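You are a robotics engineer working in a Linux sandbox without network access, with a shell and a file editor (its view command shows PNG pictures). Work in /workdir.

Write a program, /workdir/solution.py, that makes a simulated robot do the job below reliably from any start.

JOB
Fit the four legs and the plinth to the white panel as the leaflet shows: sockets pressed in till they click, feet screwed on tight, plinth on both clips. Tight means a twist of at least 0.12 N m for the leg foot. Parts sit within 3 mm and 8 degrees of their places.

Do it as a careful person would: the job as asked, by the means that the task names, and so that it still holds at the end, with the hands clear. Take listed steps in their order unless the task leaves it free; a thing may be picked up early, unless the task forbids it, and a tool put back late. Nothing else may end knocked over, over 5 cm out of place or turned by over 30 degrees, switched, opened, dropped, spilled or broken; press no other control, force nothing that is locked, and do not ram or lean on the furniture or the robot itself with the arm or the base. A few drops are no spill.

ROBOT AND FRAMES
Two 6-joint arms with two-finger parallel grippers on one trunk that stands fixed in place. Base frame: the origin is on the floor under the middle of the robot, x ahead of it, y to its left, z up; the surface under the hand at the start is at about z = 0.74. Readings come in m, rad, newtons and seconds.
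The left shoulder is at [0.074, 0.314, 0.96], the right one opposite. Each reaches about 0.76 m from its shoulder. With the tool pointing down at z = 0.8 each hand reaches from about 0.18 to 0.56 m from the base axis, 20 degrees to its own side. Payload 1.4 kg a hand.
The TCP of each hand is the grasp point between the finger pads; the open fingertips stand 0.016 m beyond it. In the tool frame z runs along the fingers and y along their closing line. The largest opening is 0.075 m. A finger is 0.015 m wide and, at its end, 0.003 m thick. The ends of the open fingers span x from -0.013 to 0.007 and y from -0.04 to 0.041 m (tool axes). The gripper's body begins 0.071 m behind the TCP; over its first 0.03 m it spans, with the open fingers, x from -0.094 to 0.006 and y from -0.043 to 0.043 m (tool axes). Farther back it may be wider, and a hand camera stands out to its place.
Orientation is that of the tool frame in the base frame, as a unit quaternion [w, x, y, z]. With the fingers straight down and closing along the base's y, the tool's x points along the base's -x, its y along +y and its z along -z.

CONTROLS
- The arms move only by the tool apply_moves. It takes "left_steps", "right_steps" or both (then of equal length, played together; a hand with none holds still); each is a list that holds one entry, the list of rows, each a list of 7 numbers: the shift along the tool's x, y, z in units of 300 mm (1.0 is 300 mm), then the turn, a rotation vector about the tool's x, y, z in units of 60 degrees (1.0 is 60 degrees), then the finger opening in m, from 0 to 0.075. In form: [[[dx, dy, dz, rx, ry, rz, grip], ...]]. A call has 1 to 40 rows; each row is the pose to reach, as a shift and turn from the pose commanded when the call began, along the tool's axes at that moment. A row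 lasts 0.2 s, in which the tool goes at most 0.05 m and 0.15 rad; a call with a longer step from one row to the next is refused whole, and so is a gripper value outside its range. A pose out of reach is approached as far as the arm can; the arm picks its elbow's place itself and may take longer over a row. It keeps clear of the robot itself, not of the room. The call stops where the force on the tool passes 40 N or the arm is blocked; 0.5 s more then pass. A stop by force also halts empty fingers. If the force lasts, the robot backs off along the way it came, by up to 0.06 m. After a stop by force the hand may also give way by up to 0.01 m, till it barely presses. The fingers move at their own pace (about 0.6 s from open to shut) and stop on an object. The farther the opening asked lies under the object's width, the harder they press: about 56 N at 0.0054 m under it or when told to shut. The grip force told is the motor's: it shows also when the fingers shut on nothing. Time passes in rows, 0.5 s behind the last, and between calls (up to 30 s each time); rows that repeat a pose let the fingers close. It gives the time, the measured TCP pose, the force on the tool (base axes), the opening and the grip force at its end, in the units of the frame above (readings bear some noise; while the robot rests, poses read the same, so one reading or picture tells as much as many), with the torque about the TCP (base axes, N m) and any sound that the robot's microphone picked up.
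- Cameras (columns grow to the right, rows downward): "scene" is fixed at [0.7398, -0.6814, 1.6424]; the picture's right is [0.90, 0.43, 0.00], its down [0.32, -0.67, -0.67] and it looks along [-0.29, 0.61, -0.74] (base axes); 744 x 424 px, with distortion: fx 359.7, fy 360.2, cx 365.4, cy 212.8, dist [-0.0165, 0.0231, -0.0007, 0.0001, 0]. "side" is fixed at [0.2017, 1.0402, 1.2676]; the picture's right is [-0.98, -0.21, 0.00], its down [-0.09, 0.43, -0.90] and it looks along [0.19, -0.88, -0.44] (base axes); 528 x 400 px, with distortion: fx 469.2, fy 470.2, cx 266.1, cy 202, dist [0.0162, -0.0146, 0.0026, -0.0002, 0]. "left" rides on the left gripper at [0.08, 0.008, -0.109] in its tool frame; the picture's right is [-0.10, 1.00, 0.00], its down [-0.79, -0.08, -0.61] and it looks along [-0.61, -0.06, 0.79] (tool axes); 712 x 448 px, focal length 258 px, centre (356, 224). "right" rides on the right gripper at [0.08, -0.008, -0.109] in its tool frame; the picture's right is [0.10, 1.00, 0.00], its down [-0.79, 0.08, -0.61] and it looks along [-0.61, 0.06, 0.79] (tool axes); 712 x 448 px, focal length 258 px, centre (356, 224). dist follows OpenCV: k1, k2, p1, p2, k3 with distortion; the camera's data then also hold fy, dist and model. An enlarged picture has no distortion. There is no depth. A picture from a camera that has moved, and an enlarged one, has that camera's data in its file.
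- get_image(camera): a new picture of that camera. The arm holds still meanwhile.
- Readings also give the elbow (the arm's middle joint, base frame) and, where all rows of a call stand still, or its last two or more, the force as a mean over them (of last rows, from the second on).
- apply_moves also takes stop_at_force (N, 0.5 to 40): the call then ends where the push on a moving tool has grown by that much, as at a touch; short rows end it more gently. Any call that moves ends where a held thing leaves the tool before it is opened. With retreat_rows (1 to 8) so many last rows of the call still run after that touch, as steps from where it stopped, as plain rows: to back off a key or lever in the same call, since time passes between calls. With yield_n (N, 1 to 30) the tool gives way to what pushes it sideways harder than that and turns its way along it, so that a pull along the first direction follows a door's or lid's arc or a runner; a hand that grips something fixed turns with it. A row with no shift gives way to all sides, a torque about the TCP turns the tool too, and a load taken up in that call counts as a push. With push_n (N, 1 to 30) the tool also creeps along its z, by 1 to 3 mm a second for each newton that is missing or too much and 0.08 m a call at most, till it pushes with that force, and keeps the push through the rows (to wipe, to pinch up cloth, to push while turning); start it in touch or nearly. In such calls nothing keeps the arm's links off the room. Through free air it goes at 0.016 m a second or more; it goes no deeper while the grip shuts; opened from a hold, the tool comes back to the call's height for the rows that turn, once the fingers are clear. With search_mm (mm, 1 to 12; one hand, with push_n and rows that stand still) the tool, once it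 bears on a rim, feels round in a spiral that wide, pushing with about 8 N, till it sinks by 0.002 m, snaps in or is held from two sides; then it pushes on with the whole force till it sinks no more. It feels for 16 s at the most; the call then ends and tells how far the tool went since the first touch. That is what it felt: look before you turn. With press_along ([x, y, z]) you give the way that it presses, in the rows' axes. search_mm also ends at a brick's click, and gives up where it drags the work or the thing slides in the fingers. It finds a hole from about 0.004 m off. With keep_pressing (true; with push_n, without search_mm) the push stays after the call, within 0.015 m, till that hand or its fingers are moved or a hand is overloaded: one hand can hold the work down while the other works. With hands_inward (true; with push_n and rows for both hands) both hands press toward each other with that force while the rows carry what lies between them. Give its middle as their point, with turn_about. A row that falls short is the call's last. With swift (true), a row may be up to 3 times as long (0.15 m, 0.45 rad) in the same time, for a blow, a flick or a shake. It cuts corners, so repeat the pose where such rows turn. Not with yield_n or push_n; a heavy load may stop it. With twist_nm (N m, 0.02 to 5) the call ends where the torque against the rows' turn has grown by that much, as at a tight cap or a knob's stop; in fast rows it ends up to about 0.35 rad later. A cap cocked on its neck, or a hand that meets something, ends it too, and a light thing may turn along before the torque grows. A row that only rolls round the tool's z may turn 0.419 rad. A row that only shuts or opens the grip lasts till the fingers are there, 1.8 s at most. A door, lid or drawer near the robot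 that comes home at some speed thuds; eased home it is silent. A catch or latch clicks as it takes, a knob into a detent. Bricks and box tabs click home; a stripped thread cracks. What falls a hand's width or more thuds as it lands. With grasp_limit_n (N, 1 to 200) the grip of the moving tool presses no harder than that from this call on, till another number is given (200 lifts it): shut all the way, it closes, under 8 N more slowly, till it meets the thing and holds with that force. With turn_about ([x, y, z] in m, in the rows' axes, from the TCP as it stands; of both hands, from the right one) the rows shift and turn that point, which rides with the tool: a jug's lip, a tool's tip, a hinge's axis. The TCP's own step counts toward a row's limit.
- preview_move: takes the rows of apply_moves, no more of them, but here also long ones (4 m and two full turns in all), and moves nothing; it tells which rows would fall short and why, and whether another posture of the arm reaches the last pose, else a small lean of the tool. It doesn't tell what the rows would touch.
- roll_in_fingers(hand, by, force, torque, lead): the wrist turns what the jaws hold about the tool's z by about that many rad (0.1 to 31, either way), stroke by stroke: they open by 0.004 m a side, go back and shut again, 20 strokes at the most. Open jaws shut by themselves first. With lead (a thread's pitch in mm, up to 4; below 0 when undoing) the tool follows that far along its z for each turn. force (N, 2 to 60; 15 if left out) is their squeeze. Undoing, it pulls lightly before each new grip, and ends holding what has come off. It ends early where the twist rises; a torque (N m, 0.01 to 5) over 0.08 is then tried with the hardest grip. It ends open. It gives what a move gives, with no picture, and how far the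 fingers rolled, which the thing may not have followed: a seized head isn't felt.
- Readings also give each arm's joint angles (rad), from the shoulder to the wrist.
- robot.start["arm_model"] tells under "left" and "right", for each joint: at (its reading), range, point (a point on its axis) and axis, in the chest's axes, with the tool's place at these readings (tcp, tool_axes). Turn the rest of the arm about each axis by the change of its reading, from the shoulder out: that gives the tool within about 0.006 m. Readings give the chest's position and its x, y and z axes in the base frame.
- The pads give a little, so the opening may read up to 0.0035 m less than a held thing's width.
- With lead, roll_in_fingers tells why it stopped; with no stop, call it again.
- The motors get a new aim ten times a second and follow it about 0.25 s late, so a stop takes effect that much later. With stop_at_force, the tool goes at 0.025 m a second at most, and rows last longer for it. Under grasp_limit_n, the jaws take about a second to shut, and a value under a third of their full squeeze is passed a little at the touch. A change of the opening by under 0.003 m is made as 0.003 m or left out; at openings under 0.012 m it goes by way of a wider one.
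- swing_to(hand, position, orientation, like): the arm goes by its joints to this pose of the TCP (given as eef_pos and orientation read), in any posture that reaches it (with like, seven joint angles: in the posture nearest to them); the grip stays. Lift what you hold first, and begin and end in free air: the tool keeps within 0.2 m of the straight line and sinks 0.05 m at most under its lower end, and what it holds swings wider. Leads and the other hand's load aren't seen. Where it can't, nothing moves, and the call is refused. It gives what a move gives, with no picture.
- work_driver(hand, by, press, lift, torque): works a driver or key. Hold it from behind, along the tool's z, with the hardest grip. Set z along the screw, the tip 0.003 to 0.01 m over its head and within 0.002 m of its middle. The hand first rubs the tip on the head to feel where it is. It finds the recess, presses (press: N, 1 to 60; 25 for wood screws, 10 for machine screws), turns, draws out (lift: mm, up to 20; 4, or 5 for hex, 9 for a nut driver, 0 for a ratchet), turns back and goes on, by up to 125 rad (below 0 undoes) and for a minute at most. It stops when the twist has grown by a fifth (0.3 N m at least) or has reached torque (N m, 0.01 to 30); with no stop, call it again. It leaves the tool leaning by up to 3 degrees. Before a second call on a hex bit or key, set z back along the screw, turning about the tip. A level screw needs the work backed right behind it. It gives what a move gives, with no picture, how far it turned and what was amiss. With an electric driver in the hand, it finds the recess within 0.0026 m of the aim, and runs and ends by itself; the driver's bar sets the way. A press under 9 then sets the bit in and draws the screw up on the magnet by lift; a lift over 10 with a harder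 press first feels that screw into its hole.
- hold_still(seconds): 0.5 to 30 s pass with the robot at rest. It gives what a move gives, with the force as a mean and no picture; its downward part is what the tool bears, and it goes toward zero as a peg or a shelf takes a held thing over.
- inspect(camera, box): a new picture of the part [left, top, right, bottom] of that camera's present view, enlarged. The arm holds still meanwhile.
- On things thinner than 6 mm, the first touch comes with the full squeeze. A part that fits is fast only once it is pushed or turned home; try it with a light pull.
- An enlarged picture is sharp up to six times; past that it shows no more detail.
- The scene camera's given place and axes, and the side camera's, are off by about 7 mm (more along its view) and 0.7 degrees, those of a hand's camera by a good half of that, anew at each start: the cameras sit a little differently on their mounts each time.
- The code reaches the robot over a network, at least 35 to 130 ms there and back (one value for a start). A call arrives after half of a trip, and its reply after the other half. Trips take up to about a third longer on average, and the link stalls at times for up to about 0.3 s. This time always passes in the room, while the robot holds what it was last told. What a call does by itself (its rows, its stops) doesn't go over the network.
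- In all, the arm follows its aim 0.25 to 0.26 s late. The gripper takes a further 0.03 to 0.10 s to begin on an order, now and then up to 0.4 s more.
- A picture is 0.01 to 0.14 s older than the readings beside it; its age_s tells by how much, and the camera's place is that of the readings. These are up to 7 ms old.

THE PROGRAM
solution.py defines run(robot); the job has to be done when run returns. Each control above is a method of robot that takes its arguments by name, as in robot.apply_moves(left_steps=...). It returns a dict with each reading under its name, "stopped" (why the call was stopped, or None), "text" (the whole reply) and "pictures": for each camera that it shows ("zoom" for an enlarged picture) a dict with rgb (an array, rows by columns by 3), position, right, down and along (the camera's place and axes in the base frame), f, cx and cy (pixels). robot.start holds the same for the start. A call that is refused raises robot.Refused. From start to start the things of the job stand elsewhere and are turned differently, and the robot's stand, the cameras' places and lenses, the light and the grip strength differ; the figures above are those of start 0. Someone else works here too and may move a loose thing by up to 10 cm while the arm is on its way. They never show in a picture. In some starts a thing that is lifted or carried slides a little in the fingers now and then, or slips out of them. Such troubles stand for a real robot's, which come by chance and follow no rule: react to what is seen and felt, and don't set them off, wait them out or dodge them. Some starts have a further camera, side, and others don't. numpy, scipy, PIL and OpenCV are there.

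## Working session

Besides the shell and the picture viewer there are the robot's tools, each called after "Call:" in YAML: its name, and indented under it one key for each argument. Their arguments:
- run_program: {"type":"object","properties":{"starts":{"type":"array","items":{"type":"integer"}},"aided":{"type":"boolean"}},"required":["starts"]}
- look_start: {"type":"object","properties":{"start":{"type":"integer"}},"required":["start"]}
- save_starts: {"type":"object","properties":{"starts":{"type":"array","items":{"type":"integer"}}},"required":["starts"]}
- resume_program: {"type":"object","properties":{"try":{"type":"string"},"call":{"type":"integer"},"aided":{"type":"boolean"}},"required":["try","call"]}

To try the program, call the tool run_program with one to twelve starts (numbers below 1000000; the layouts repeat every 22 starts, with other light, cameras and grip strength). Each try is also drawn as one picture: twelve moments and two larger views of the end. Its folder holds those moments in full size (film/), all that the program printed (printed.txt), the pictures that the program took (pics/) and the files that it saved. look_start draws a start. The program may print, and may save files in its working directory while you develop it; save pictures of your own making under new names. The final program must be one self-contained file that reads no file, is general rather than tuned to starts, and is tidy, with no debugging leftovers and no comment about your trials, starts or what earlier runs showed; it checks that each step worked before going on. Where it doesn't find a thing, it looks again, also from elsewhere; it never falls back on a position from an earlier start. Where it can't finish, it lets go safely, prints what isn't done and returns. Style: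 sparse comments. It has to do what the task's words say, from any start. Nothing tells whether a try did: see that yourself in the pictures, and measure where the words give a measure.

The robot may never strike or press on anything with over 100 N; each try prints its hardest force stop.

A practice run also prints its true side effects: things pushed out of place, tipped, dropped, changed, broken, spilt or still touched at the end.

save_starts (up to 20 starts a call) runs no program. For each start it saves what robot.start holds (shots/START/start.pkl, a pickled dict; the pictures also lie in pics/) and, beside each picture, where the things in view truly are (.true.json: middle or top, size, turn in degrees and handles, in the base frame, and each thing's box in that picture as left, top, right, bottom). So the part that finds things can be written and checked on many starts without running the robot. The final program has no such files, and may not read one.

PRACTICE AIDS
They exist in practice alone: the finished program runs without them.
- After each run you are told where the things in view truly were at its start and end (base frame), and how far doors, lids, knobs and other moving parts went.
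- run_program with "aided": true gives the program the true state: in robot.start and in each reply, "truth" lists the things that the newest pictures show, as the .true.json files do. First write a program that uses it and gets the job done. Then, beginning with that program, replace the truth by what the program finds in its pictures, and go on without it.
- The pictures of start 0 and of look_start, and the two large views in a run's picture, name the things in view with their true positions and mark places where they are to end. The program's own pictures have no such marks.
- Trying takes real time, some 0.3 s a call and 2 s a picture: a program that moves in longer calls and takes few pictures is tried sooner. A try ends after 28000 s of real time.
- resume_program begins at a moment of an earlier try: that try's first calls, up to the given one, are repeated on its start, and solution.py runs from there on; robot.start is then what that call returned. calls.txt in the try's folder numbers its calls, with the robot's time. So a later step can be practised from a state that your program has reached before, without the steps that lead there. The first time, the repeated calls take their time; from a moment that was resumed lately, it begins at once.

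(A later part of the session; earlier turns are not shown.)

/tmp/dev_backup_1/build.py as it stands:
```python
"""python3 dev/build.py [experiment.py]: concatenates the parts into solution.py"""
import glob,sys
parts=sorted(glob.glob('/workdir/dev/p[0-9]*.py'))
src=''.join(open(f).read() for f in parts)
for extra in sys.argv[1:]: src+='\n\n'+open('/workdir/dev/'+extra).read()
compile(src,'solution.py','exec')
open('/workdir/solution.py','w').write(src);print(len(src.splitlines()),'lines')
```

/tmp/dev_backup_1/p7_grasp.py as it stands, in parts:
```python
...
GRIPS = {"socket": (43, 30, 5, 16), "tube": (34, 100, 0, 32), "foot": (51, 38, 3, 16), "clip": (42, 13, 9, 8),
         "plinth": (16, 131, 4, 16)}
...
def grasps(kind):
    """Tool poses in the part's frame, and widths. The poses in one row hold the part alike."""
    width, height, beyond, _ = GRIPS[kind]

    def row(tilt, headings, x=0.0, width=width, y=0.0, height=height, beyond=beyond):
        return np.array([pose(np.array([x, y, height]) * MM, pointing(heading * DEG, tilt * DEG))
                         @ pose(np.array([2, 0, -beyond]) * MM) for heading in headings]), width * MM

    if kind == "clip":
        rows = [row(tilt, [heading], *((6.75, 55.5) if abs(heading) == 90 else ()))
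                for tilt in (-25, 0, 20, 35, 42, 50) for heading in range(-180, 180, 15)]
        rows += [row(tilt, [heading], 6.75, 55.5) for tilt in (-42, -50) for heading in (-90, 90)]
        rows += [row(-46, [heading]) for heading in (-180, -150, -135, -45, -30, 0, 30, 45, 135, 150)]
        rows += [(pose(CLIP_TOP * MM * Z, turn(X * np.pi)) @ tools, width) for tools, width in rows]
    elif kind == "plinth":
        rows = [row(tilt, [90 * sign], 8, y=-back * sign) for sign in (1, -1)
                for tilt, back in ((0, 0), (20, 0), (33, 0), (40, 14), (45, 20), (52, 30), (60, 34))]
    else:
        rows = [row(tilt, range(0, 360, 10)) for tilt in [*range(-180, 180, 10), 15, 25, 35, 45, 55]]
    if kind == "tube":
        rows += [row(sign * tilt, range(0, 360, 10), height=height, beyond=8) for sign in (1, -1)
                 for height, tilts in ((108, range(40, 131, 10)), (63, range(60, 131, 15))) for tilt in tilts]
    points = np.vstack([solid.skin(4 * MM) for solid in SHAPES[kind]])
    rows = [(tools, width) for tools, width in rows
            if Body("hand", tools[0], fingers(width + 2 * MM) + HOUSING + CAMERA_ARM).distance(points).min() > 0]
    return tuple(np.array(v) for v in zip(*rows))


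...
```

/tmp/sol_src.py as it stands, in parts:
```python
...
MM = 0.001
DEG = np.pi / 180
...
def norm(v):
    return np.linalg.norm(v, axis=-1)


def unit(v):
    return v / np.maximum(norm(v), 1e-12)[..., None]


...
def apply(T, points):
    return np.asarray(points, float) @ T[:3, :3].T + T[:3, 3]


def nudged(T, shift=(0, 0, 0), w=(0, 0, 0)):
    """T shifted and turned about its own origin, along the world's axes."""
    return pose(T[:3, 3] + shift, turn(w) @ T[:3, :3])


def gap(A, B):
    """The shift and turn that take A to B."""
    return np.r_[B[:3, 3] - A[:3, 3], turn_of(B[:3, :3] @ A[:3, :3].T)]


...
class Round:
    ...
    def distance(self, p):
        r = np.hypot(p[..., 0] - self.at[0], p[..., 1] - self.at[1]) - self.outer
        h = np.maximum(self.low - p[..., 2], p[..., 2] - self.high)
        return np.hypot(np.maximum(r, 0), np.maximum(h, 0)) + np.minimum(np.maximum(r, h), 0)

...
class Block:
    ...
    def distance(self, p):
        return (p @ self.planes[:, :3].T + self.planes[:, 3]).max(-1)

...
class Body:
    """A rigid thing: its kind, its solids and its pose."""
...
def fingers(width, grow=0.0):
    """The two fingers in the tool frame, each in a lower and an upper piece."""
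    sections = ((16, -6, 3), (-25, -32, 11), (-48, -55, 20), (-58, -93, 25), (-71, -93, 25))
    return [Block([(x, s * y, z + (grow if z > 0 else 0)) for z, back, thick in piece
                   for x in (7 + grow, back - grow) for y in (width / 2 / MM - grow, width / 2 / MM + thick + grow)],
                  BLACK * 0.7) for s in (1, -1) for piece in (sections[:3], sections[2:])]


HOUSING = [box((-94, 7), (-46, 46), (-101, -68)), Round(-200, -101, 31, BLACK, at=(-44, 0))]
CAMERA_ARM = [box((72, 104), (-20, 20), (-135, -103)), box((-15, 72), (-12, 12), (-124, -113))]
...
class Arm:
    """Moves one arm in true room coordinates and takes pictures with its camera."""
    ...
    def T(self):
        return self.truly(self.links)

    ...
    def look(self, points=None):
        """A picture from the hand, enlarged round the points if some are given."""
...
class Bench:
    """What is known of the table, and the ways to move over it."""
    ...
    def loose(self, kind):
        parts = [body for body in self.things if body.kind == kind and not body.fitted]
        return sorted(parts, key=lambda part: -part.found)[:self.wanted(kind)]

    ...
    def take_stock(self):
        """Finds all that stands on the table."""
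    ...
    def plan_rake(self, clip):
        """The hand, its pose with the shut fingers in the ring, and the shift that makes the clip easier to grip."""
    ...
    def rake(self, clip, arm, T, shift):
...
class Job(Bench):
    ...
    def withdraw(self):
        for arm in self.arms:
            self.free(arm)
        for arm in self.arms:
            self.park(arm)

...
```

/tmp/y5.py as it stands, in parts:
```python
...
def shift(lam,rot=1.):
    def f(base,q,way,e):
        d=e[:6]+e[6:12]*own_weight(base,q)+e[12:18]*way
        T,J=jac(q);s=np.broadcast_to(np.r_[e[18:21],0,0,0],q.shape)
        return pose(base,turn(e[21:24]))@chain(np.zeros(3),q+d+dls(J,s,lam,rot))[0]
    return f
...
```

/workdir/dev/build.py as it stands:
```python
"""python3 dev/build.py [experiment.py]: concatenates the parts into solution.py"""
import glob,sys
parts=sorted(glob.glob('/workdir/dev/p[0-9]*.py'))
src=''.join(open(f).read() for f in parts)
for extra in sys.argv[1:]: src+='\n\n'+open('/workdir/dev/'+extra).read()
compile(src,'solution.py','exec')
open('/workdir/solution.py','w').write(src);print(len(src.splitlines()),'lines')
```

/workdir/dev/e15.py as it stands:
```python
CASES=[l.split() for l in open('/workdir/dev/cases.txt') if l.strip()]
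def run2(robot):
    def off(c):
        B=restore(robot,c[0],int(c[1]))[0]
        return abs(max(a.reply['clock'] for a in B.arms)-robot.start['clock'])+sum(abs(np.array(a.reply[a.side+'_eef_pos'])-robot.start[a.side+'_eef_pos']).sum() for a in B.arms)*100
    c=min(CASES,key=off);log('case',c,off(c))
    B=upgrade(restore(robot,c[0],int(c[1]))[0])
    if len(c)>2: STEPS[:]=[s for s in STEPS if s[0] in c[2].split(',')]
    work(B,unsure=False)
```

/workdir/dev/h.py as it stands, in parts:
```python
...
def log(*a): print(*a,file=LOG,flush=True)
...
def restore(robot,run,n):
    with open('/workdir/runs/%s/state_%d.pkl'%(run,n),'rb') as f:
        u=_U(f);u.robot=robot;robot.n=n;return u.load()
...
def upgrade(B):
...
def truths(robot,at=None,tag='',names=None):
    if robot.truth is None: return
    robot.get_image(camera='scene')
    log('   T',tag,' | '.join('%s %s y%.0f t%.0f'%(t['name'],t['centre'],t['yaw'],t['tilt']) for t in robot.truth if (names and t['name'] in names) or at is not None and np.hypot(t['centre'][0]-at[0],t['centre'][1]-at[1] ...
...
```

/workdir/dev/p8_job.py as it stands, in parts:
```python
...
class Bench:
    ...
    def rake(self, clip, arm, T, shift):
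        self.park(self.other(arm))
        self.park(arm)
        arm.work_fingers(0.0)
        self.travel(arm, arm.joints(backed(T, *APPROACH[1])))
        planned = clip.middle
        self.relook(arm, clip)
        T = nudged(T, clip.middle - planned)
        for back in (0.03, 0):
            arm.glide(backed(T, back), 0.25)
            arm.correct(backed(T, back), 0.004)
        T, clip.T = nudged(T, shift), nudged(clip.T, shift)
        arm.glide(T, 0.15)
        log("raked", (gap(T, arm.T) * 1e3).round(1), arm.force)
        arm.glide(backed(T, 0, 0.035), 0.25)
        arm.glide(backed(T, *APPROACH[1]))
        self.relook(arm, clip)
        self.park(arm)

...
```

View /tmp/b.png

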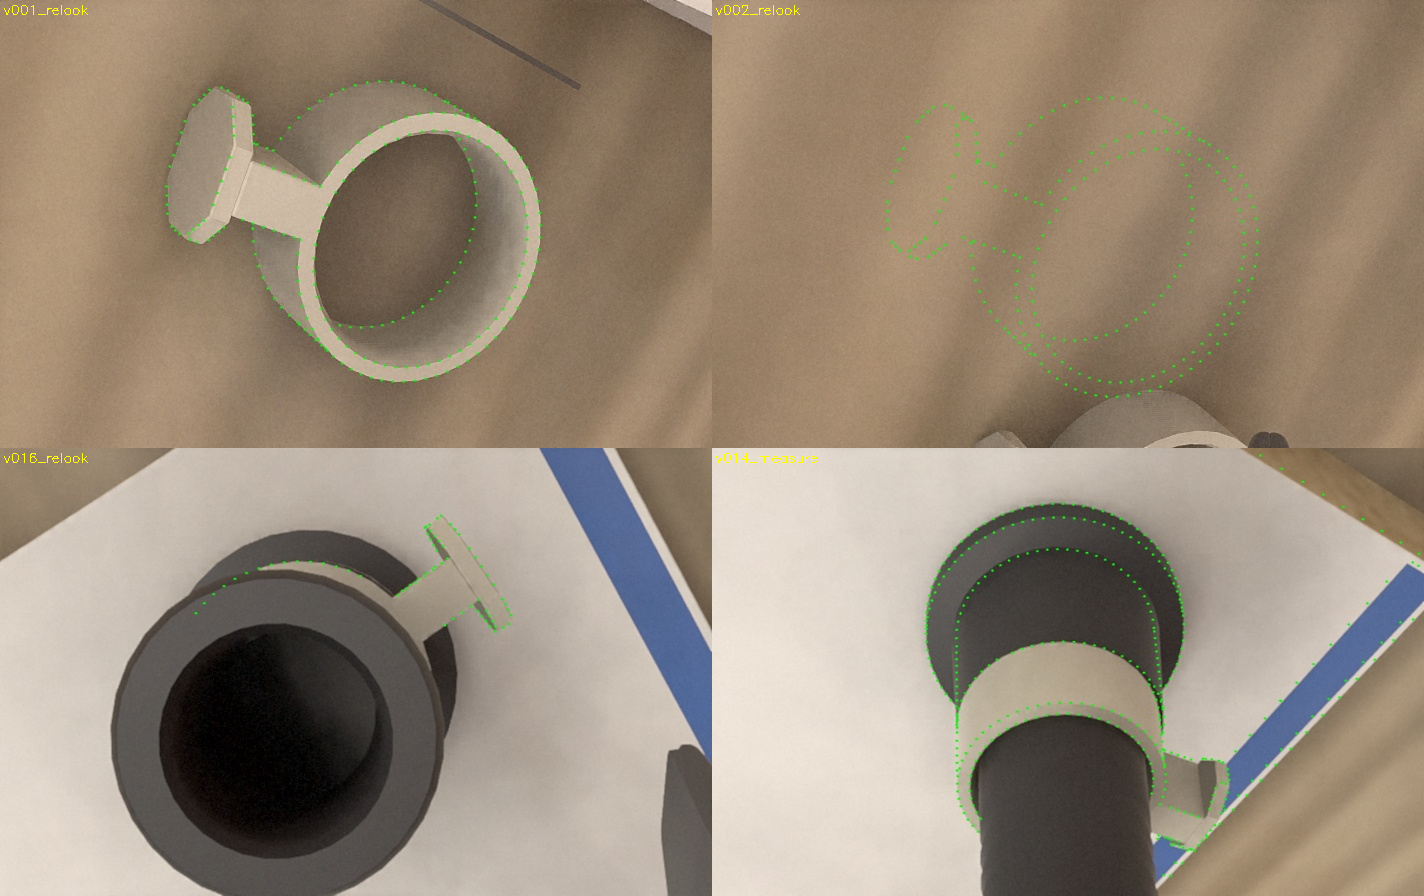

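View /tmp/a.png

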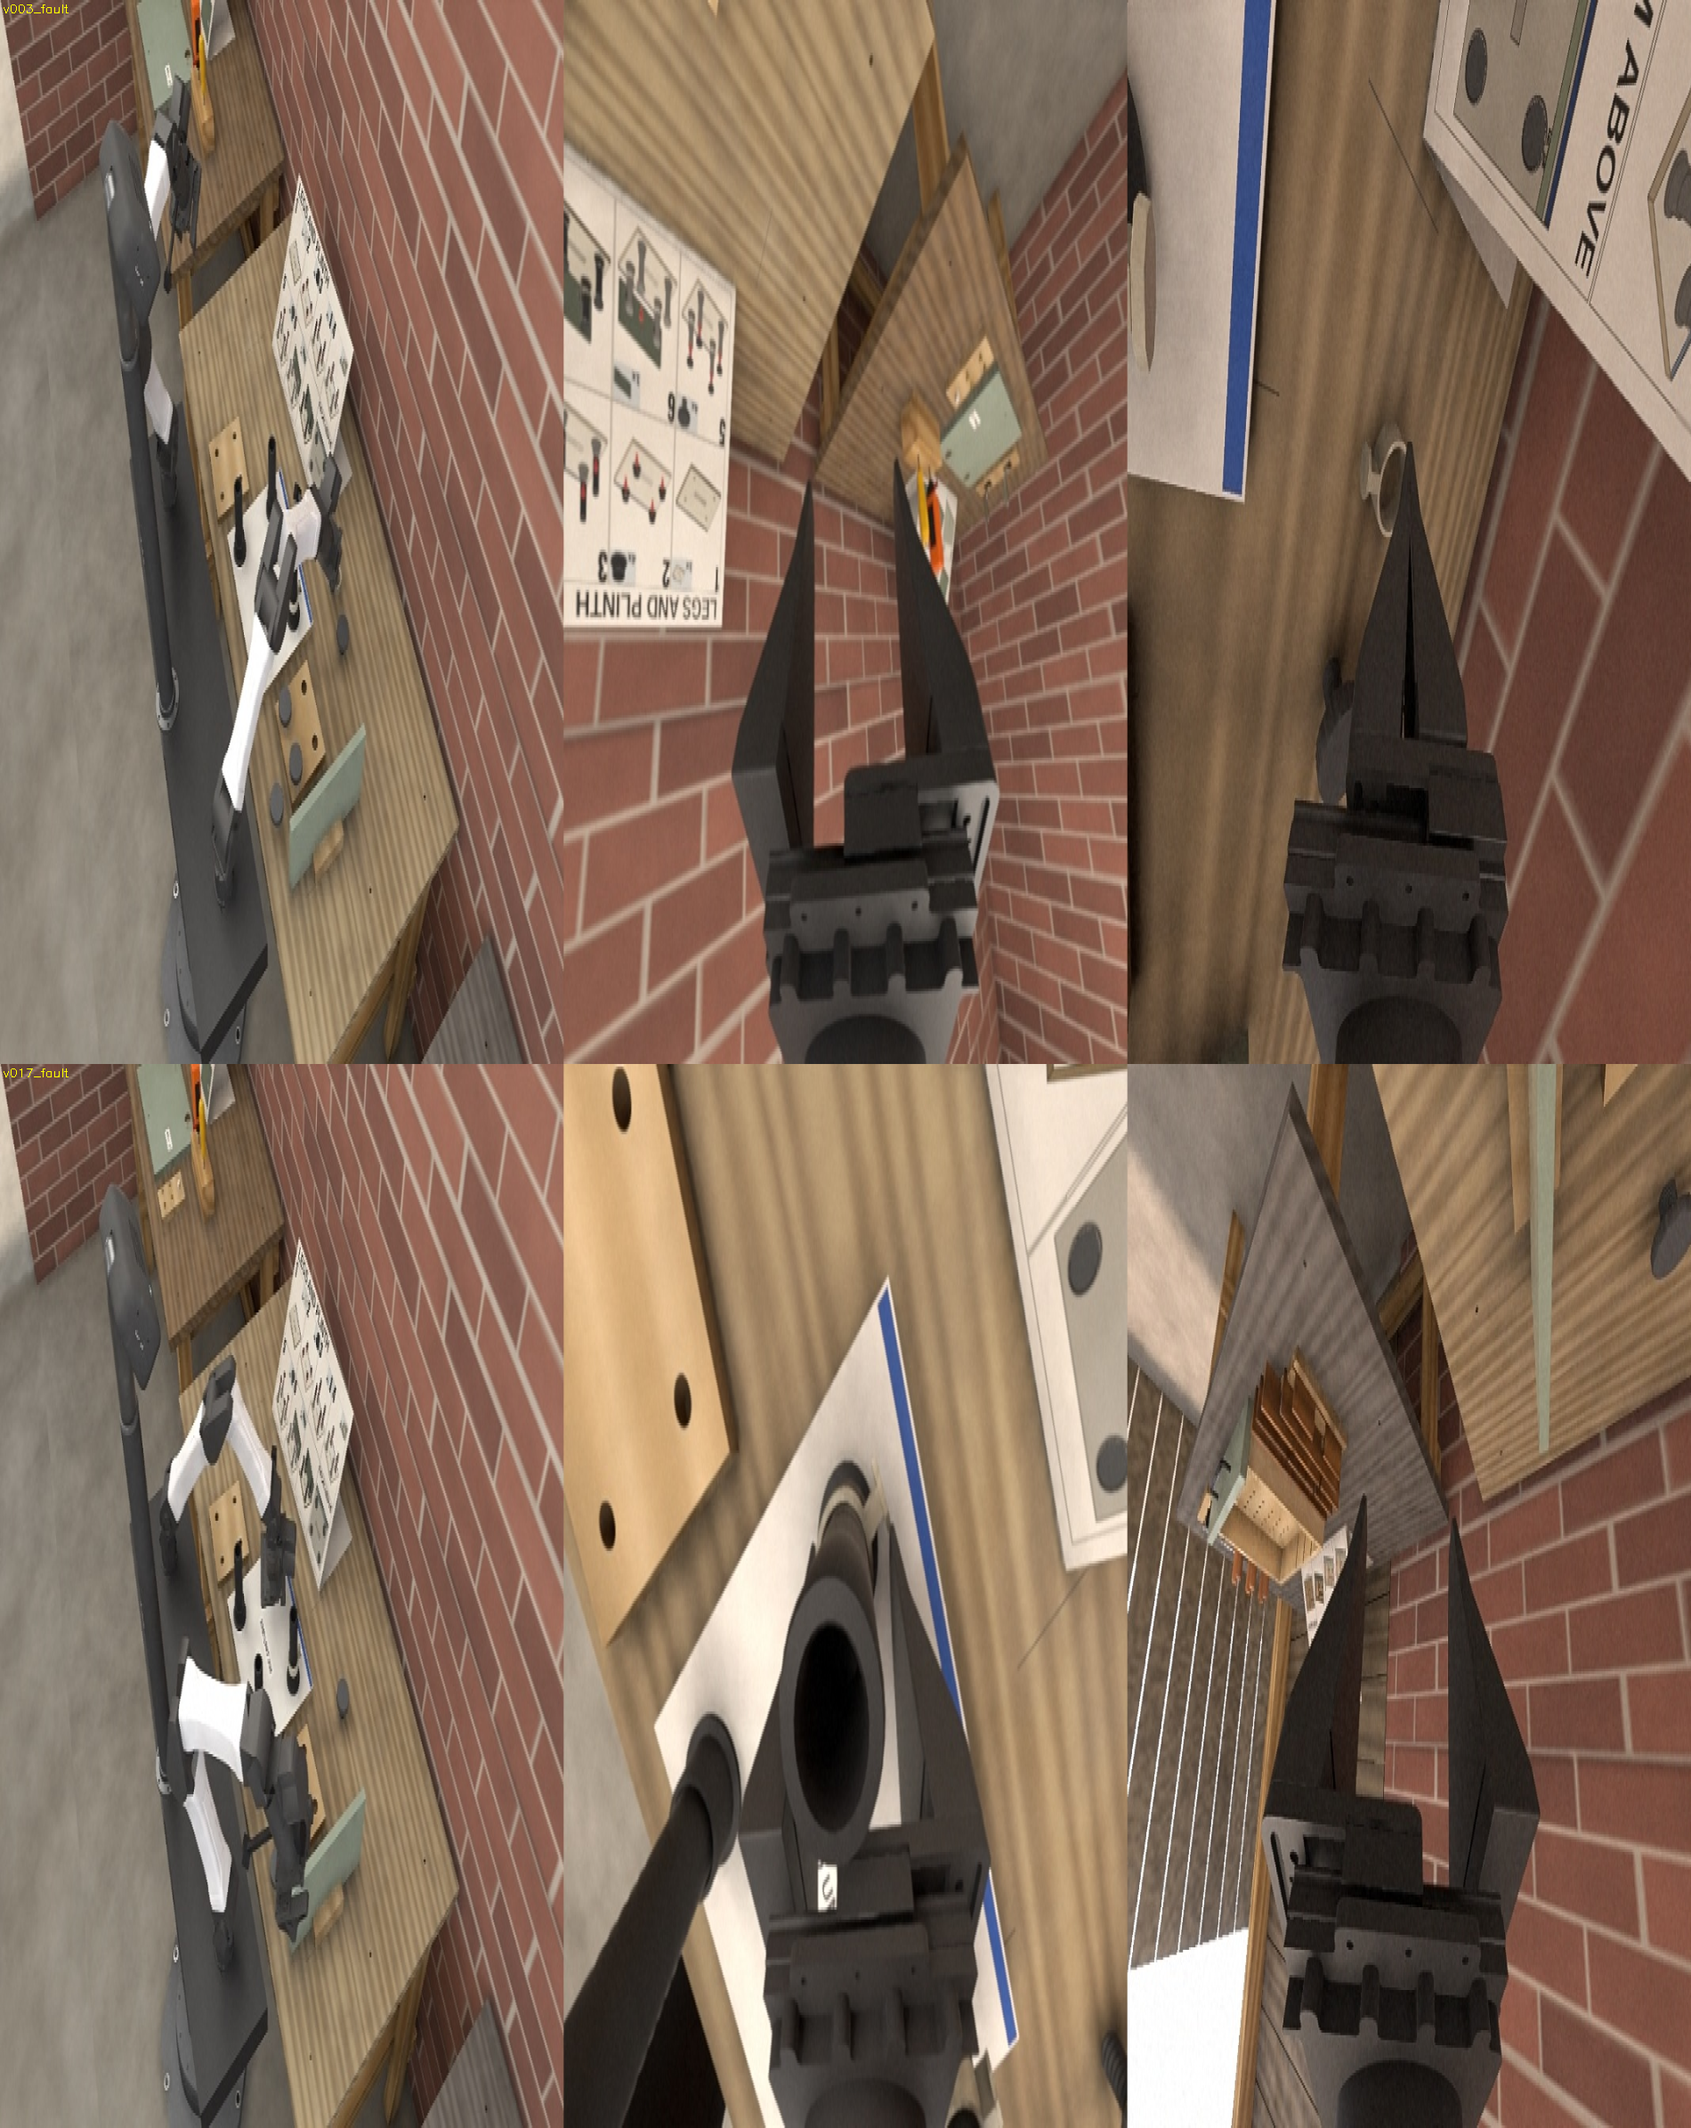

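```bash
cd /workdir; python3 - <<'E'
def sub(f,a,b):
    s=open(f).read(); assert s.count(a)==1,(f,a,s.count(a)); open(f,'w').write(s.replace(a,b))
sub('dev/p7_grasp.py','''    rows = [(tools, width) for tools, width in rows
            if Body("hand", tools[0], fingers(width + 2 * MM) + HOUSING + CAMERA_ARM).distance(points).min() > 0]
''','''
    def clear(tool, width):
        closing = [finger for more in (2, 8, 14, 20, 26) for finger in fingers(width + more * MM)]
        return Body("hand", tool, closing + HOUSING + CAMERA_ARM).distance(points).min() > 0

    rows = [(tools, width) for tools, width in rows if clear(tools[0], width)]
''')
E
cd dev; cat > t13.py <<'E'
exec(open('ld.py').read())
import time
for k in GRIPS:
    t=time.time();tools,w=grasps(k);print(k,len(w),'%.1f'%(time.time()-t))
tools,w=grasps('clip');T=tools[:,0];T=T[T[:,2,2]<0]
d=collections.defaultdict(list)
for t in T:
    y=t[:3,1];h=np.arctan2(-y[0],y[1]);f=np.array([np.cos(h),np.sin(h),0]);d[round(np.arctan2(t[:3,2]@f,-t[2,2])/DEG)].append(round(h/DEG))
for k,v in d.items(): print(k,v)
E
python3 t13.py; cd ..; cat > dev/e16.py <<'E'
def run2(robot):
    B=upgrade(restore(robot,'056_start12',433)[0])
    g=Arm.glide
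    def glide(s,T,*a,**k):
        g(s,T,*a,**k);log('  glide',(gap(T,s.T)*1e3).round(1),apply(s.T,0.016*Z),s.force);s.look();truths(robot,names=['plinth clip'])
    Arm.glide=glide
    clip=B.loose('clip')[0]
    B.rake(clip,*B.plan_rake(clip))
E
python3 dev/build.py h.py e16.py
```

```text
socket 26 0.5
tube 62 1.0
foot 41 0.5
clip 204 3.7
plinth 14 0.2
-25 [-180, -165, -150, -135, -90, -30, -15, 0, 15, 30, 90, 135, 150, 165]
0 [-180, -165, -150, -135, -90, -45, -30, -15, 0, 15, 30, 45, 90, 135, 150, 165]
20 [-180, -165, -150, -135, -90, -45, -30, -15, 0, 15, 30, 45, 90, 135, 150, 165]
35 [-180, -165, -150, -135, -90, -45, -30, -15, 0, 15, 30, 45, 90, 135, 150, 165]
42 [-180, -165, -150, -135, -90, -45, -30, -15, 0, 15, 30, 45, 90, 135, 150, 165]
50 [-180, -165, -150, -90, -45, -30, -15, 0, 15, 30, 45, 90, 150, 165]
-42 [-90, 90]
-50 [-90, 90]
-46 [-180, -150, -135, 0, 135, 150]
2656 lines
```

Call:
resume_program:
  try: "056_start12"
  call: 433
  aided: true

```text
start 12: the program ran to its end; ended at 595 s after 23 calls; force stops 0; side effects: none; picture: runs/058_start12/film.png
truly, at the start (base frame, m): leg tube middle [0.565, 0.473, 0.803], turned -6.0 degrees; leg tube middle [0.541, 0.35, 0.803], turned -29.0 degrees; leg tube middle [0.5, 0.412, 0.803], turned 178.0 degrees; leg tube middle [0.589, 0.174, 0.803], turned -109.0 degrees; plinth clip middle [0.462, 0.501, 0.748], turned 64.0 degrees; plinth clip middle [0.66, -0.011, 0.748], turned 90.0 degrees; plinth board middle [0.434, -0.375, 0.82], turned 176.0 degrees; leg socket middle [0.291, 0.361, 0.767], turned -95.0 degrees; leg socket middle [0.382, 0.547, 0.76], turned -92.0 degrees; leg socket middle [0.361, 0.457, 0.76], turned 75.0 degrees; leg socket middle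 [0.48, 0.264, 0.76], turned -120.0 degrees; leg foot middle [0.371, -0.171, 0.768], turned -90.0 degrees; leg foot middle [0.371, -0.259, 0.768], turned -90.0 degrees; leg foot middle [0.282, -0.27, 0.762], turned -152.0 degrees; leg foot middle [0.639, -0.182, 0.762], turned 50.0 degrees; foot block middle [0.415, -0.215, 0.752], turned -90.0 degrees
truly, at the end (base frame, m): leg tube middle [0.315, -0.05, 0.826], turned -75.0 degrees; leg tube middle [0.475, 0.149, 0.826], turned -59.0 degrees; leg tube middle [0.474, -0.049, 0.826], turned 118.0 degrees; leg tube middle [0.315, 0.15, 0.825], turned -118.0 degrees; plinth clip middle [0.481, -0.049, 0.797], turned -89.0 degrees; plinth clip middle [0.668, -0.08, 0.748], turned 92.0 degrees; plinth board middle [0.434, -0.375, 0.82], turned 176.0 degrees; leg socket middle [0.315, 0.15, 0.768], turned -145.0 degrees; leg socket middle [0.475, 0.15, 0.768], turned -162.0 degrees; leg socket middle [0.475, -0.05, 0.768], turned 3.0 degrees; leg socket middle [0.315, -0.05, 0.768], turned -169.0 degrees; leg foot middle [0.371, -0.171, 0.768], turned -90.0 degrees; leg foot middle [0.371, -0.259, 0.768], turned -90.0 degrees; leg foot middle [0.282, -0.27, 0.762], turned -152.0 degrees; leg foot middle [0.639, -0.182, 0.762], turned 50.0 degrees; end unit floor middle [0.41, 0.05, 0.749], turned -90.0 degrees
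clip,*B.plan_rake(clip))
    ~~~~~~^^^^^^^^^^^^^^^^^^^^^^^^^
  File "solution.py", line 1883, in rake
    self.relook(arm, clip)
    ~~~~~~~~~~~^^^^^^^^^^^
  File "solution.py", line 1620, in relook
    raise Lost(f"the {part.kind} is not where it was")
<run_path>.Lost: the clip is not where it was
```

```bash
cd /workdir; grep -v "swing_to" runs/058_start12/log.txt | cut -c1-200 | head -40
```

```text
rake 2.51 ('right', 'tilt 35', array([-0.019 , -0.0232,  0.    ]))
relook clip 0.97 123 [-2.7 -0.2 -1.7 12.6  0.6 -1.3]
  [v001]
  glide [-1.4 -0.1  0.4 -0.4  5.9 -0.8] [ 0.6494 -0.0156  0.7731] [ 0.  -0.3  1.6]
   T  plinth clip [0.481, -0.049, 0.797] y-89 t2 | plinth clip [0.668, -0.08, 0.748] y92 t0
  correct [ 1.4  0.1 -0.3  0.9 -6.6  1. ] [-0.5  2.7 -0.9 -8.3 -0.5  2.1]
  glide [ 1.3 -0.5  0.8  0.3 -0.1 -1.6] [ 0.6676 -0.0086  0.749 ] [10.6  4.5 -1.5]
   T  plinth clip [0.481, -0.049, 0.797] y-89 t2 | plinth clip [0.668, -0.08, 0.748] y92 t0
  correct [-0.9  0.7 -0.3  0.5 -1.8  1.6] [  1.5  -6.3  15.3 -10.8  -0.1   0.2]
  glide [-1.2  0.6 -6.1 -1.1  3.7  3. ] [ 0.6461 -0.0307  0.742 ] [10.2  4.4 -3.2]
   T  plinth clip [0.481, -0.049, 0.797] y-89 t2 | plinth clip [0.668, -0.08, 0.748] y92 t0
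raked [-1.2  0.6 -6.1 -1.1  3.7  3. ] [10.2  4.4 -3.2]
  glide [-1.8 -0.3 -6.7 -4.2 11.5  2.3] [ 0.6453 -0.0316  0.7763] [ 9.6  3.6 -3.1]
   T  plinth clip [0.481, -0.049, 0.797] y-89 t2 | plinth clip [0.668, -0.08, 0.748] y92 t0
  glide [-0.  -0.6 -6.1 -2.9 11.9 -1.5] [ 0.6317 -0.0394  0.8165] [12.1  5.4 -2.9]
   T  plinth clip [0.481, -0.049, 0.797] y-89 t2 | plinth clip [0.668, -0.08, 0.748] y92 t0
relook clip 0.01 2 [ 0.6 -1.   0.2 -1.9 -3.5 -3.2]
  [v002]
Traceback (most recent call last):
  File "solution.py", line 2618, in run
    try: run2(Logged(robot))
         ~~~~^^^^^^^^^^^^^^^
  File "solution.py", line 2656, in run2
    B.rake(clip,*B.plan_rake(clip))
    ~~~~~~^^^^^^^^^^^^^^^^^^^^^^^^^
  File "solution.py", line 1883, in rake
    self.relook(arm, clip)
    ~~~~~~~~~~~^^^^^^^^^^^
  File "solution.py", line 1620, in relook
    raise Lost(f"the {part.kind} is not where it was")
<run_path>.Lost: the clip is not where it was
```

```bash
cd /workdir; cat > dev/e16.py <<'E'
def run2(robot):
    B=upgrade(restore(robot,'056_start12',433)[0])
    g=Arm.glide
    def glide(s,T,*a,**k):
        g(s,T,*a,**k);log('  glide',(gap(T,s.T)*1e3).round(1),apply(s.T,0.016*Z),s.force);s.look();truths(robot,names=['plinth clip'])
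    Arm.glide=glide
    gr=Bench.grip_rating
    Bench.grip_rating=lambda s,p,shift=0*Z: gr(s,p,shift)+25*norm(shift)*(k==2) if shift.any() else -np.inf
    for k in range(3):
        clip=B.loose('clip')[0]
        try: B.rake(clip,*B.plan_rake(clip))
        except Lost:
            log('LOST');B.withdraw();B.take_stock()
E
python3 dev/build.py h.py e16.py
```

```text
2661 lines
```

Call:
resume_program:
  try: "056_start12"
  call: 433
  aided: true

```text
start 12: the program ran to its end; ended at 738 s after 136 calls; force stops 0; side effects: none; picture: runs/059_start12/film.png
truly, at the start (base frame, m): leg tube middle [0.565, 0.473, 0.803], turned -6.0 degrees; leg tube middle [0.541, 0.35, 0.803], turned -29.0 degrees; leg tube middle [0.5, 0.412, 0.803], turned 178.0 degrees; leg tube middle [0.589, 0.174, 0.803], turned -109.0 degrees; plinth clip middle [0.462, 0.501, 0.748], turned 64.0 degrees; plinth clip middle [0.66, -0.011, 0.748], turned 90.0 degrees; plinth board middle [0.434, -0.375, 0.82], turned 176.0 degrees; leg socket middle [0.291, 0.361, 0.767], turned -95.0 degrees; leg socket middle [0.382, 0.547, 0.76], turned -92.0 degrees; leg socket middle [0.361, 0.457, 0.76], turned 75.0 degrees; leg socket middle [0.48, 0.264, 0.76], turned -120.0 degrees; leg foot middle [0.371, -0.171, 0.768], turned -90.0 degrees; leg foot middle [0.371, -0.259, 0.768], turned -90.0 degrees; leg foot middle [0.282, -0.27, 0.762], turned -152.0 degrees; leg foot middle [0.639, -0.182, 0.762], turned 50.0 degrees; foot block middle [0.415, -0.215, 0.752], turned -90.0 degrees
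truly, at the end (base frame, m): leg tube middle [0.315, -0.05, 0.826], turned -75.0 degrees; leg tube middle [0.475, 0.149, 0.826], turned -59.0 degrees; leg tube middle [0.474, -0.049, 0.826], turned 118.0 degrees; leg tube middle [0.315, 0.15, 0.825], turned -118.0 degrees; plinth clip middle [0.481, -0.049, 0.797], turned -89.0 degrees; plinth clip middle [0.621, -0.098, 0.748], turned 89.0 degrees; plinth board middle [0.434, -0.375, 0.82], turned 176.0 degrees; leg socket middle [0.315, 0.15, 0.768], turned -145.0 degrees; leg socket middle [0.475, 0.15, 0.768], turned -162.0 degrees; leg socket middle [0.475, -0.05, 0.768], turned 3.0 degrees; leg socket middle [0.315, -0.05, 0.768], turned -169.0 degrees; leg foot middle [0.371, -0.171, 0.768], turned -90.0 degrees; leg foot middle [0.371, -0.259, 0.768], turned -90.0 degrees; leg foot middle [0.282, -0.27, 0.762], turned -152.0 degrees; leg foot middle [0.639, -0.182, 0.762], turned 50.0 degrees; socket block middle [0.33, 0.313, 0.749], turned -96.0 degrees
```

```bash
cd /workdir; dev/LL 059_start12 | sed 's/plinth clip \[0.481[^|]*|//' | sed -n '/LOST/,$p' | head -50
```

```text
LOST
panel 0.87 549 [-0.  -0.2  0.4 -2.3 -0.8  0.3]
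leaflet 0.94510514
stock [('foot', 0.86, [0.375, -0.169, 0.767], 1), ('foot', 0.86, [0.643, -0.178, 0.761], 1), ('foot', 0.67, [0.373, -0.257, 0.769], 1), ('foot', 0.47, [0.287, -0.269, 0.7
rake 2.72 ('right', 'tilt 42', array([-0.0282, -0.0103,  0.    ]))
relook clip 0.95 125 [ 1.1 -1.8 -1.   4.6 -0.7 -5.4]
  glide [-1.   0.  -0.2 -0.1  5.4 -0.4] [ 0.6568 -0.0847  0.771 ] [0.  0.6 0.9]
   T   plinth clip [0.668, -0.08, 0.748] y92 t0
  glide [ 0.1 -0.2  0.8  0.6 -0.6  5.1] [ 0.6768 -0.0781  0.7498] [-17.8  -6.3   2.3]
   T   plinth clip [0.669, -0.08, 0.748] y92 t0
  glide [  5.5  -0.2   2.9   6.1 -19.7  -3.5] [ 0.6543 -0.0883  0.7521] [ 5.7  3.2 -0.5]
   T   plinth clip [0.649, -0.088, 0.748] y91 t0
raked [  5.5  -0.4   3.    5.4 -19.1  -4. ] [ 5.7  3.2 -0.5]
  glide [ 0.5 -1.4 -5.2 -3.   8.1 -5.8] [ 0.649  -0.0897  0.7787] [ 5.4  2.3 -3.6]
   T   plinth clip [0.644, -0.09, 0.748] y91 t0
  glide [-0.5 -0.4 -4.9 -3.3  9.3  0.2] [ 0.629  -0.0955  0.8163] [ 5.9  2.1 -1.7]
   T   plinth clip [0.644, -0.09, 0.748] y91 t0
relook clip 0.93 120 [  4.1  -0.1   1.    1.4  -0.2 -17.4]
rake 3.00 ('right', 'tilt 35', array([-0.0283, -0.0101,  0.    ]))
relook clip 0.93 119 [ 0.5 -0.3 -1.1 -1.5 -0.1  0. ]
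  glide [ 0.4  0.5  1.1  0.8 -2.7 -1.8] [ 0.6375 -0.0938  0.7747] [ 0.1 -0.6  2.1]
   T   plinth clip [0.644, -0.09, 0.748] y91 t0
  glide [ 0.6  0.2  2.  -3.8 -5.   1.9] [ 0.6539 -0.0883  0.751 ] [-9.4 -4.   1.3]
   T   plinth clip [0.644, -0.09, 0.748] y91 t0
  glide [  4.4   2.7   1.3   5.8 -14.7  -0.3] [ 0.6296 -0.0958  0.7504] [10.5  4.  -1.8]
   T   plinth clip [0.625, -0.097, 0.748] y90 t0
raked [  4.3   2.7   1.4   5.6 -13.9  -0.2] [10.5  4.  -1.8]
  glide [-0.5  0.6 -3.9 -0.4  6.2  3.7] [ 0.6244 -0.098   0.78  ] [-0.4  1.3 -2.2]
   T   plinth clip [0.621, -0.098, 0.748] y89 t0
  glide [ 0.3 -1.9 -4.7 -1.5  8.7 -5.1] [ 0.609  -0.1063  0.8188] [ 6.8  3.  -1.3]
   T   plinth clip [0.621, -0.098, 0.748] y89 t0
relook clip 0.97 122 [  5.6   1.7   1.1   1.8  -1.1 -32.8]
```

```bash
cd /workdir; python3 - <<'E'
def sub(f,a,b):
    s=open(f).read(); assert s.count(a)==1,(f,a,s.count(a)); open(f,'w').write(s.replace(a,b))
sub('dev/p8_job.py','''        T, clip.T = nudged(T, shift), nudged(clip.T, shift)''','''        T, clip.T = nudged(T, shift + 0.005 * unit(shift)), nudged(clip.T, shift)''')
E
python3 dev/build.py h.py e15.py
```

```text
2657 lines
```

Call:
resume_program:
  try: "056_start31"
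  call: 1548

```text
start 31: the program ran to its end; ended at 3594 s after 892 calls; force stops 0; side effects: none; picture: runs/060_start31/film.png
truly, at the start (base frame, m): leg tube middle [0.33, 0.42, 0.803], turned -98.0 degrees; leg tube middle [0.544, 0.414, 0.803], turned -23.0 degrees; leg tube middle [0.381, 0.296, 0.803], turned -10.0 degrees; leg tube middle [0.608, 0.208, 0.803], turned -10.0 degrees; plinth clip middle [0.621, 0.33, 0.748], turned 18.0 degrees; plinth clip middle [0.524, 0.226, 0.748], turned 168.0 degrees; plinth board middle [0.521, -0.52, 0.82], turned 171.0 degrees; leg socket middle [0.289, 0.231, 0.761], turned -165.0 degrees; leg socket middle [0.583, 0.134, 0.76], turned -33.0 degrees; leg socket middle [0.464, 0.322, 0.76], turned -13.0 degrees; leg socket middle [0.444, 0.126, 0.767], turned -90.0 degrees; leg foot middle [0.34, -0.41, 0.762], turned -136.0 degrees; leg foot middle [0.421, -0.409, 0.768], turned -90.0 degrees; leg foot middle [0.658, -0.253, 0.762], turned -100.0 degrees; leg foot middle [0.595, -0.359, 0.762], turned -115.0 degrees; end unit floor middle [0.46, -0.1, 0.749], turned -90.0 degrees
truly, at the end (base frame, m): leg tube middle [0.337, 0.016, 0.825], turned 87.0 degrees; leg tube middle [0.496, 0.0, 0.825], turned -163.0 degrees; leg tube middle [0.477, -0.199, 0.825], turned -148.0 degrees; leg tube middle [0.318, -0.184, 0.825], turned -158.0 degrees; plinth clip middle [0.502, -0.001, 0.796], turned -95.0 degrees; plinth clip middle [0.483, -0.199, 0.796], turned -96.0 degrees; plinth board middle [0.524, -0.103, 0.831], turned -95.0 degrees; leg socket middle [0.318, -0.184, 0.767], turned 69.0 degrees; leg socket middle [0.496, 0.0, 0.767], turned -51.0 degrees; leg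 socket middle [0.337, 0.015, 0.768], turned -101.0 degrees; leg socket middle [0.477, -0.199, 0.768], turned -134.0 degrees; leg foot middle [0.318, -0.184, 0.886], turned 154.0 degrees; leg foot middle [0.477, -0.199, 0.886], turned -149.0 degrees; leg foot middle [0.337, 0.016, 0.886], turned 176.0 degrees; leg foot middle [0.496, 0.0, 0.886], turned -174.0 degrees; foot block middle [0.465, -0.364, 0.752], turned -90.0 degrees
fit plinth: the right arm was stopped: fell short
fit plinth: the plinth doesn't go onto the clips
fit plinth: the plinth is not where it was
fit plinth: the plinth is not where it was
All steps are done.
```

Call:
resume_program:
  try: "056_start39"
  call: 1499

```text
start 39: the program ran to its end; ended at 2750 s after 296 calls; force stops 0; side effects: none; picture: runs/061_start39/film.png
truly, at the start (base frame, m): leg tube middle [0.334, 0.517, 0.803], turned -3.0 degrees; leg tube middle [0.389, 0.577, 0.803], turned 111.0 degrees; leg tube middle [0.454, 0.575, 0.803], turned 131.0 degrees; leg tube middle [0.579, 0.53, 0.803], turned 84.0 degrees; plinth clip middle [0.589, 0.438, 0.748], turned -129.0 degrees; plinth clip middle [0.581, 0.333, 0.748], turned -126.0 degrees; plinth board middle [0.587, -0.332, 0.82], turned -155.0 degrees; leg socket middle [0.327, 0.432, 0.761], turned -24.0 degrees; leg socket middle [0.375, 0.317, 0.767], turned -96.0 degrees; leg socket middle [0.495, 0.499, 0.76], turned 85.0 degrees; leg socket middle [0.462, 0.309, 0.767], turned -96.0 degrees; leg foot middle [0.457, -0.119, 0.768], turned -87.0 degrees; leg foot middle [0.461, -0.206, 0.768], turned -87.0 degrees; leg foot middle [0.356, -0.105, 0.762], turned 65.0 degrees; leg foot middle [0.374, -0.246, 0.762], turned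 -99.0 degrees; end unit floor middle [0.46, 0.1, 0.749], turned -90.0 degrees
truly, at the end (base frame, m): leg tube middle [0.35, 0.223, 0.825], turned -147.0 degrees; leg tube middle [0.3, 0.03, 0.825], turned -72.0 degrees; leg tube middle [0.504, 0.183, 0.825], turned -13.0 degrees; leg tube middle [0.455, -0.01, 0.825], turned -66.0 degrees; plinth clip middle [0.51, 0.182, 0.796], turned -104.0 degrees; plinth clip middle [0.461, -0.012, 0.796], turned -104.0 degrees; plinth board middle [0.518, 0.078, 0.83], turned -105.0 degrees; leg socket middle [0.349, 0.223, 0.767], turned -49.0 degrees; leg socket middle [0.3, 0.029, 0.768], turned -162.0 degrees; leg socket middle [0.455, -0.01, 0.768], turned -3.0 degrees; leg socket middle [0.504, 0.184, 0.767], turned -122.0 degrees; leg foot middle [0.504, 0.183, 0.886], turned -170.0 degrees; leg foot middle [0.35, 0.223, 0.886], turned -140.0 degrees; leg foot middle [0.454, -0.01, 0.886], turned -135.0 degrees; leg foot middle [0.3, 0.03, 0.886], turned -152.0 degrees; socket block middle [0.423, 0.356, 0.749], turned -96.0 degrees
All steps are done.
```

```bash
cd /workdir; dev/LL 060_start31 150| grep "####\|!!!\|draw\|detour\|regrip\|clip off\|plinth off\|head\|^panel"; echo; dev/LL 061_start39 150| grep "####\|!!!\|draw\|detour\|regrip\|clip off\|plinth off\|head\|^panel\|width"
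```

```text
##### fit_plinth None t2401 t2392
detour 1.25 [-0.04    0.008   0.      0.      0.     -0.1047]
draw -3.82 -> -2.59 right (-95, 100) [0.02 0.04 0.  ] [-0.0309  0.0193  0.      0.      0.      0.0222]
!!!!! the right arm was stopped: fell short
panel 0.97 653 [ 0.2  0.3  0.  -2.9 -1.6 -1.4]
##### fit_plinth None t2463 t2498
detour 1.26 [-0.04    0.008   0.      0.      0.     -0.1047]
draw -3.80 -> -2.59 left (-95, 100) [0.02 0.04 0.  ] [-0.0307  0.0195  0.      0.      0.      0.0209]
  drawn 2.5 [19.5985 37.9336  1.1214] [-2.7 -0.2  0.7]
panel 0.84 358 [ 1.4  0.9  0.2  0.  -1.6 26. ]
draw -inf -> 0.47 right (65, -100) [-0.02  -0.035  0.   ] [-0.0385 -0.0094  0.      0.      0.     -0.0537]
  drawn 2.5 [-16.3832 -29.6047   0.2697] [ 9.1 -1.3 -2.6]
  drawn 3.3 [-17.7534 -29.888    0.4741] [-1.3  4.3 -4.8]
  drawn 4.1 [-17.6824 -30.1882   0.596 ] [ 2.8  2.6 -0.3]
  drawn 4.8999999999999995 [-17.7387 -30.2464   0.5565] [ 3.1  1.3 -1.5]
  drawn 5.699999999999999 [-17.791  -30.3925   0.521 ] [ 1.2  1.2 -0.2]
  drawn 6.499999999999999 [-20.4523 -35.5665   0.2519] [ 5.5 -1.  -0.8]
panel 1.00 428 [-1.8  2.  -0.  -0.8 -1.9 11.8]
draw 0.87 -> 1.75 left (-95, 100) [0.01  0.025 0.   ] [-0.0383  0.011   0.      0.      0.     -0.1156]
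  drawn 2.5 [ 8.0001 19.249   0.5075] [-10.8  -0.3   0.3]
  drawn 3.3 [ 8.2489 20.1067  0.4362] [ 5.  -6.4 -3.7]
  drawn 4.1 [ 8.4895 20.2869  0.4845] [ 2.2 -2.1 -3.9]
panel 0.82 351 [ 1.2 -0.5 -0.3 -0.4 -0.6  9.3]
clip off -0.3104804905794378
clip off -1.0384914396455467
plinth off [15.1735  1.7091 32.3443] [ 3.6619 -0.6502 -1.8279]
clip off 1.1820771836142006
clip off 1.5573990017171075
plinth off [ 16.933  -10.5999  30.6468] [-0.4943  1.6396  0.525 ]
clip off 1.5483079107929252
clip off 0.9386746210431345
plinth off [16.375  -2.0692 35.3038] [ 0.2531 -0.2753  0.9853]
!!!!! the plinth doesn't go onto the clips
panel 0.99 224 [-0.1  0.1  0.1 -0.6  0.8 -0.4]
panel 0.44 222 [-0.3 -0.2  0.3  2.7  1.2  0.4]
panel 0.44 221 [-0.3 -0.2  0.3  2.7  1.3  0.4]
panel 0.44 221 [-0.3 -0.2  0.3  2.7  1.3  0.4]
panel 0.42 198 [-16.1   1.8   0.4   0.8  -7.8   3. ]
##### fit_plinth None t3032 t3068
clip off -0.5572107467354862
clip off 1.092620712369498
!!!!! the plinth is not where it was
panel 0.94 257 [ 0.4  0.5  0.4 -1.5  1.6  0. ]
panel 0.44 222 [-0.2 -0.6  0.4  3.   1.5 -0.7]
panel 0.44 222 [-0.2 -0.7  0.4  3.   1.6 -0.7]
panel 0.44 222 [-0.2 -0.7  0.4  3.   1.6 -0.7]
panel 0.39 176 [-26.8   3.3   0.3  -3.8  -1.    2. ]
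##### fit_plinth None t3258 t3295
clip off -0.7435176210318231
clip off 1.008928076681203
!!!!! the plinth is not where it was
panel 0.96 227 [ 0.   0.6  0.1 -0.9  0.1  0.6]
##### fit_plinth None t3397 t3434
clip off -0.7873914324924163
clip off 1.2425617896523966
plinth off [21.1989  0.0217 37.4079] [ 0.6649 -1.1661 -0.0712]
plinth off [-2.5558 -0.4661  9.2808] [0.0374 1.7805 0.0077]
plinth off [-1.7666 -0.2777  1.5685] [ 0.6196  0.2541 -0.0778]
clip off -0.639452603140921
  head [ -2.1087 -99.3193  30.9371]
clip off 0.5212389322640236
  head [ -2.2348 100.8284  28.8137]

##### fit_plinth None t2310 t2321
draw -inf -> 0.89 right (65, -100) [-0.06  -0.015  0.   ] [-0.0419 -0.0057  0.      0.      0.     -0.1793]
  width 0.0328 0.034
  drawn 2.5 [-53.4677 -23.491    0.1987] [3.8 1.5 0. ]
panel 0.99 460 [-1.1  1.1 -0.  -0.5 -1.7  6. ]
draw 1.11 -> 1.73 left (-95, -100) [-0.01   0.025  0.   ] [-0.0406  0.0025  0.      0.      0.     -0.2493]
  width 0.0329 0.034
  drawn 2.5 [-8.8163 15.5645  0.7942] [-2.9 -4.   0.7]
  drawn 3.3 [-9.6447 17.4877  2.512 ] [-6.7 -0.7 -0.6]
  drawn 4.1 [-11.9582  25.7375   0.7815] [ 4.3 -2.2 -2.3]
panel 0.99 469 [-1.   0.6 -0.1 -0.4 -0.2  7. ]
clip off 55.95252910363874
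regrip left -20 of -56 0.93
  width 0.0408 0.042
clip off 35.910548225424556
regrip left -12 of -36 1.18
  width 0.0398 0.042
clip off 24.847336783793004
regrip left -20 of -25 0.84
  width 0.0408 0.042
clip off 6.3231472710687395
regrip left -6 of -6 1.43
  width 0.0398 0.042
clip off -0.6441772134146838
clip off -2.1683012454240593
regrip left 2 of 2 1.18
  width 0.0544 0.0555
clip off -0.12781739139757134
  width 0.0158 0.016
plinth off [19.5073 -0.6479 38.6344] [ 0.6777 -0.7543  0.6704]
plinth off [-1.9156 -0.7032 11.3143] [-1.0671  0.9415 -0.2956]
plinth off [0.4253 1.4827 1.9177] [ 0.4546 -0.1891 -0.3335]
clip off -0.018877369052064705
  head [  -3.0922 -101.5534   30.3325]
clip off 0.4364914925405571
  head [-3.6713 98.6317 28.6679]
```

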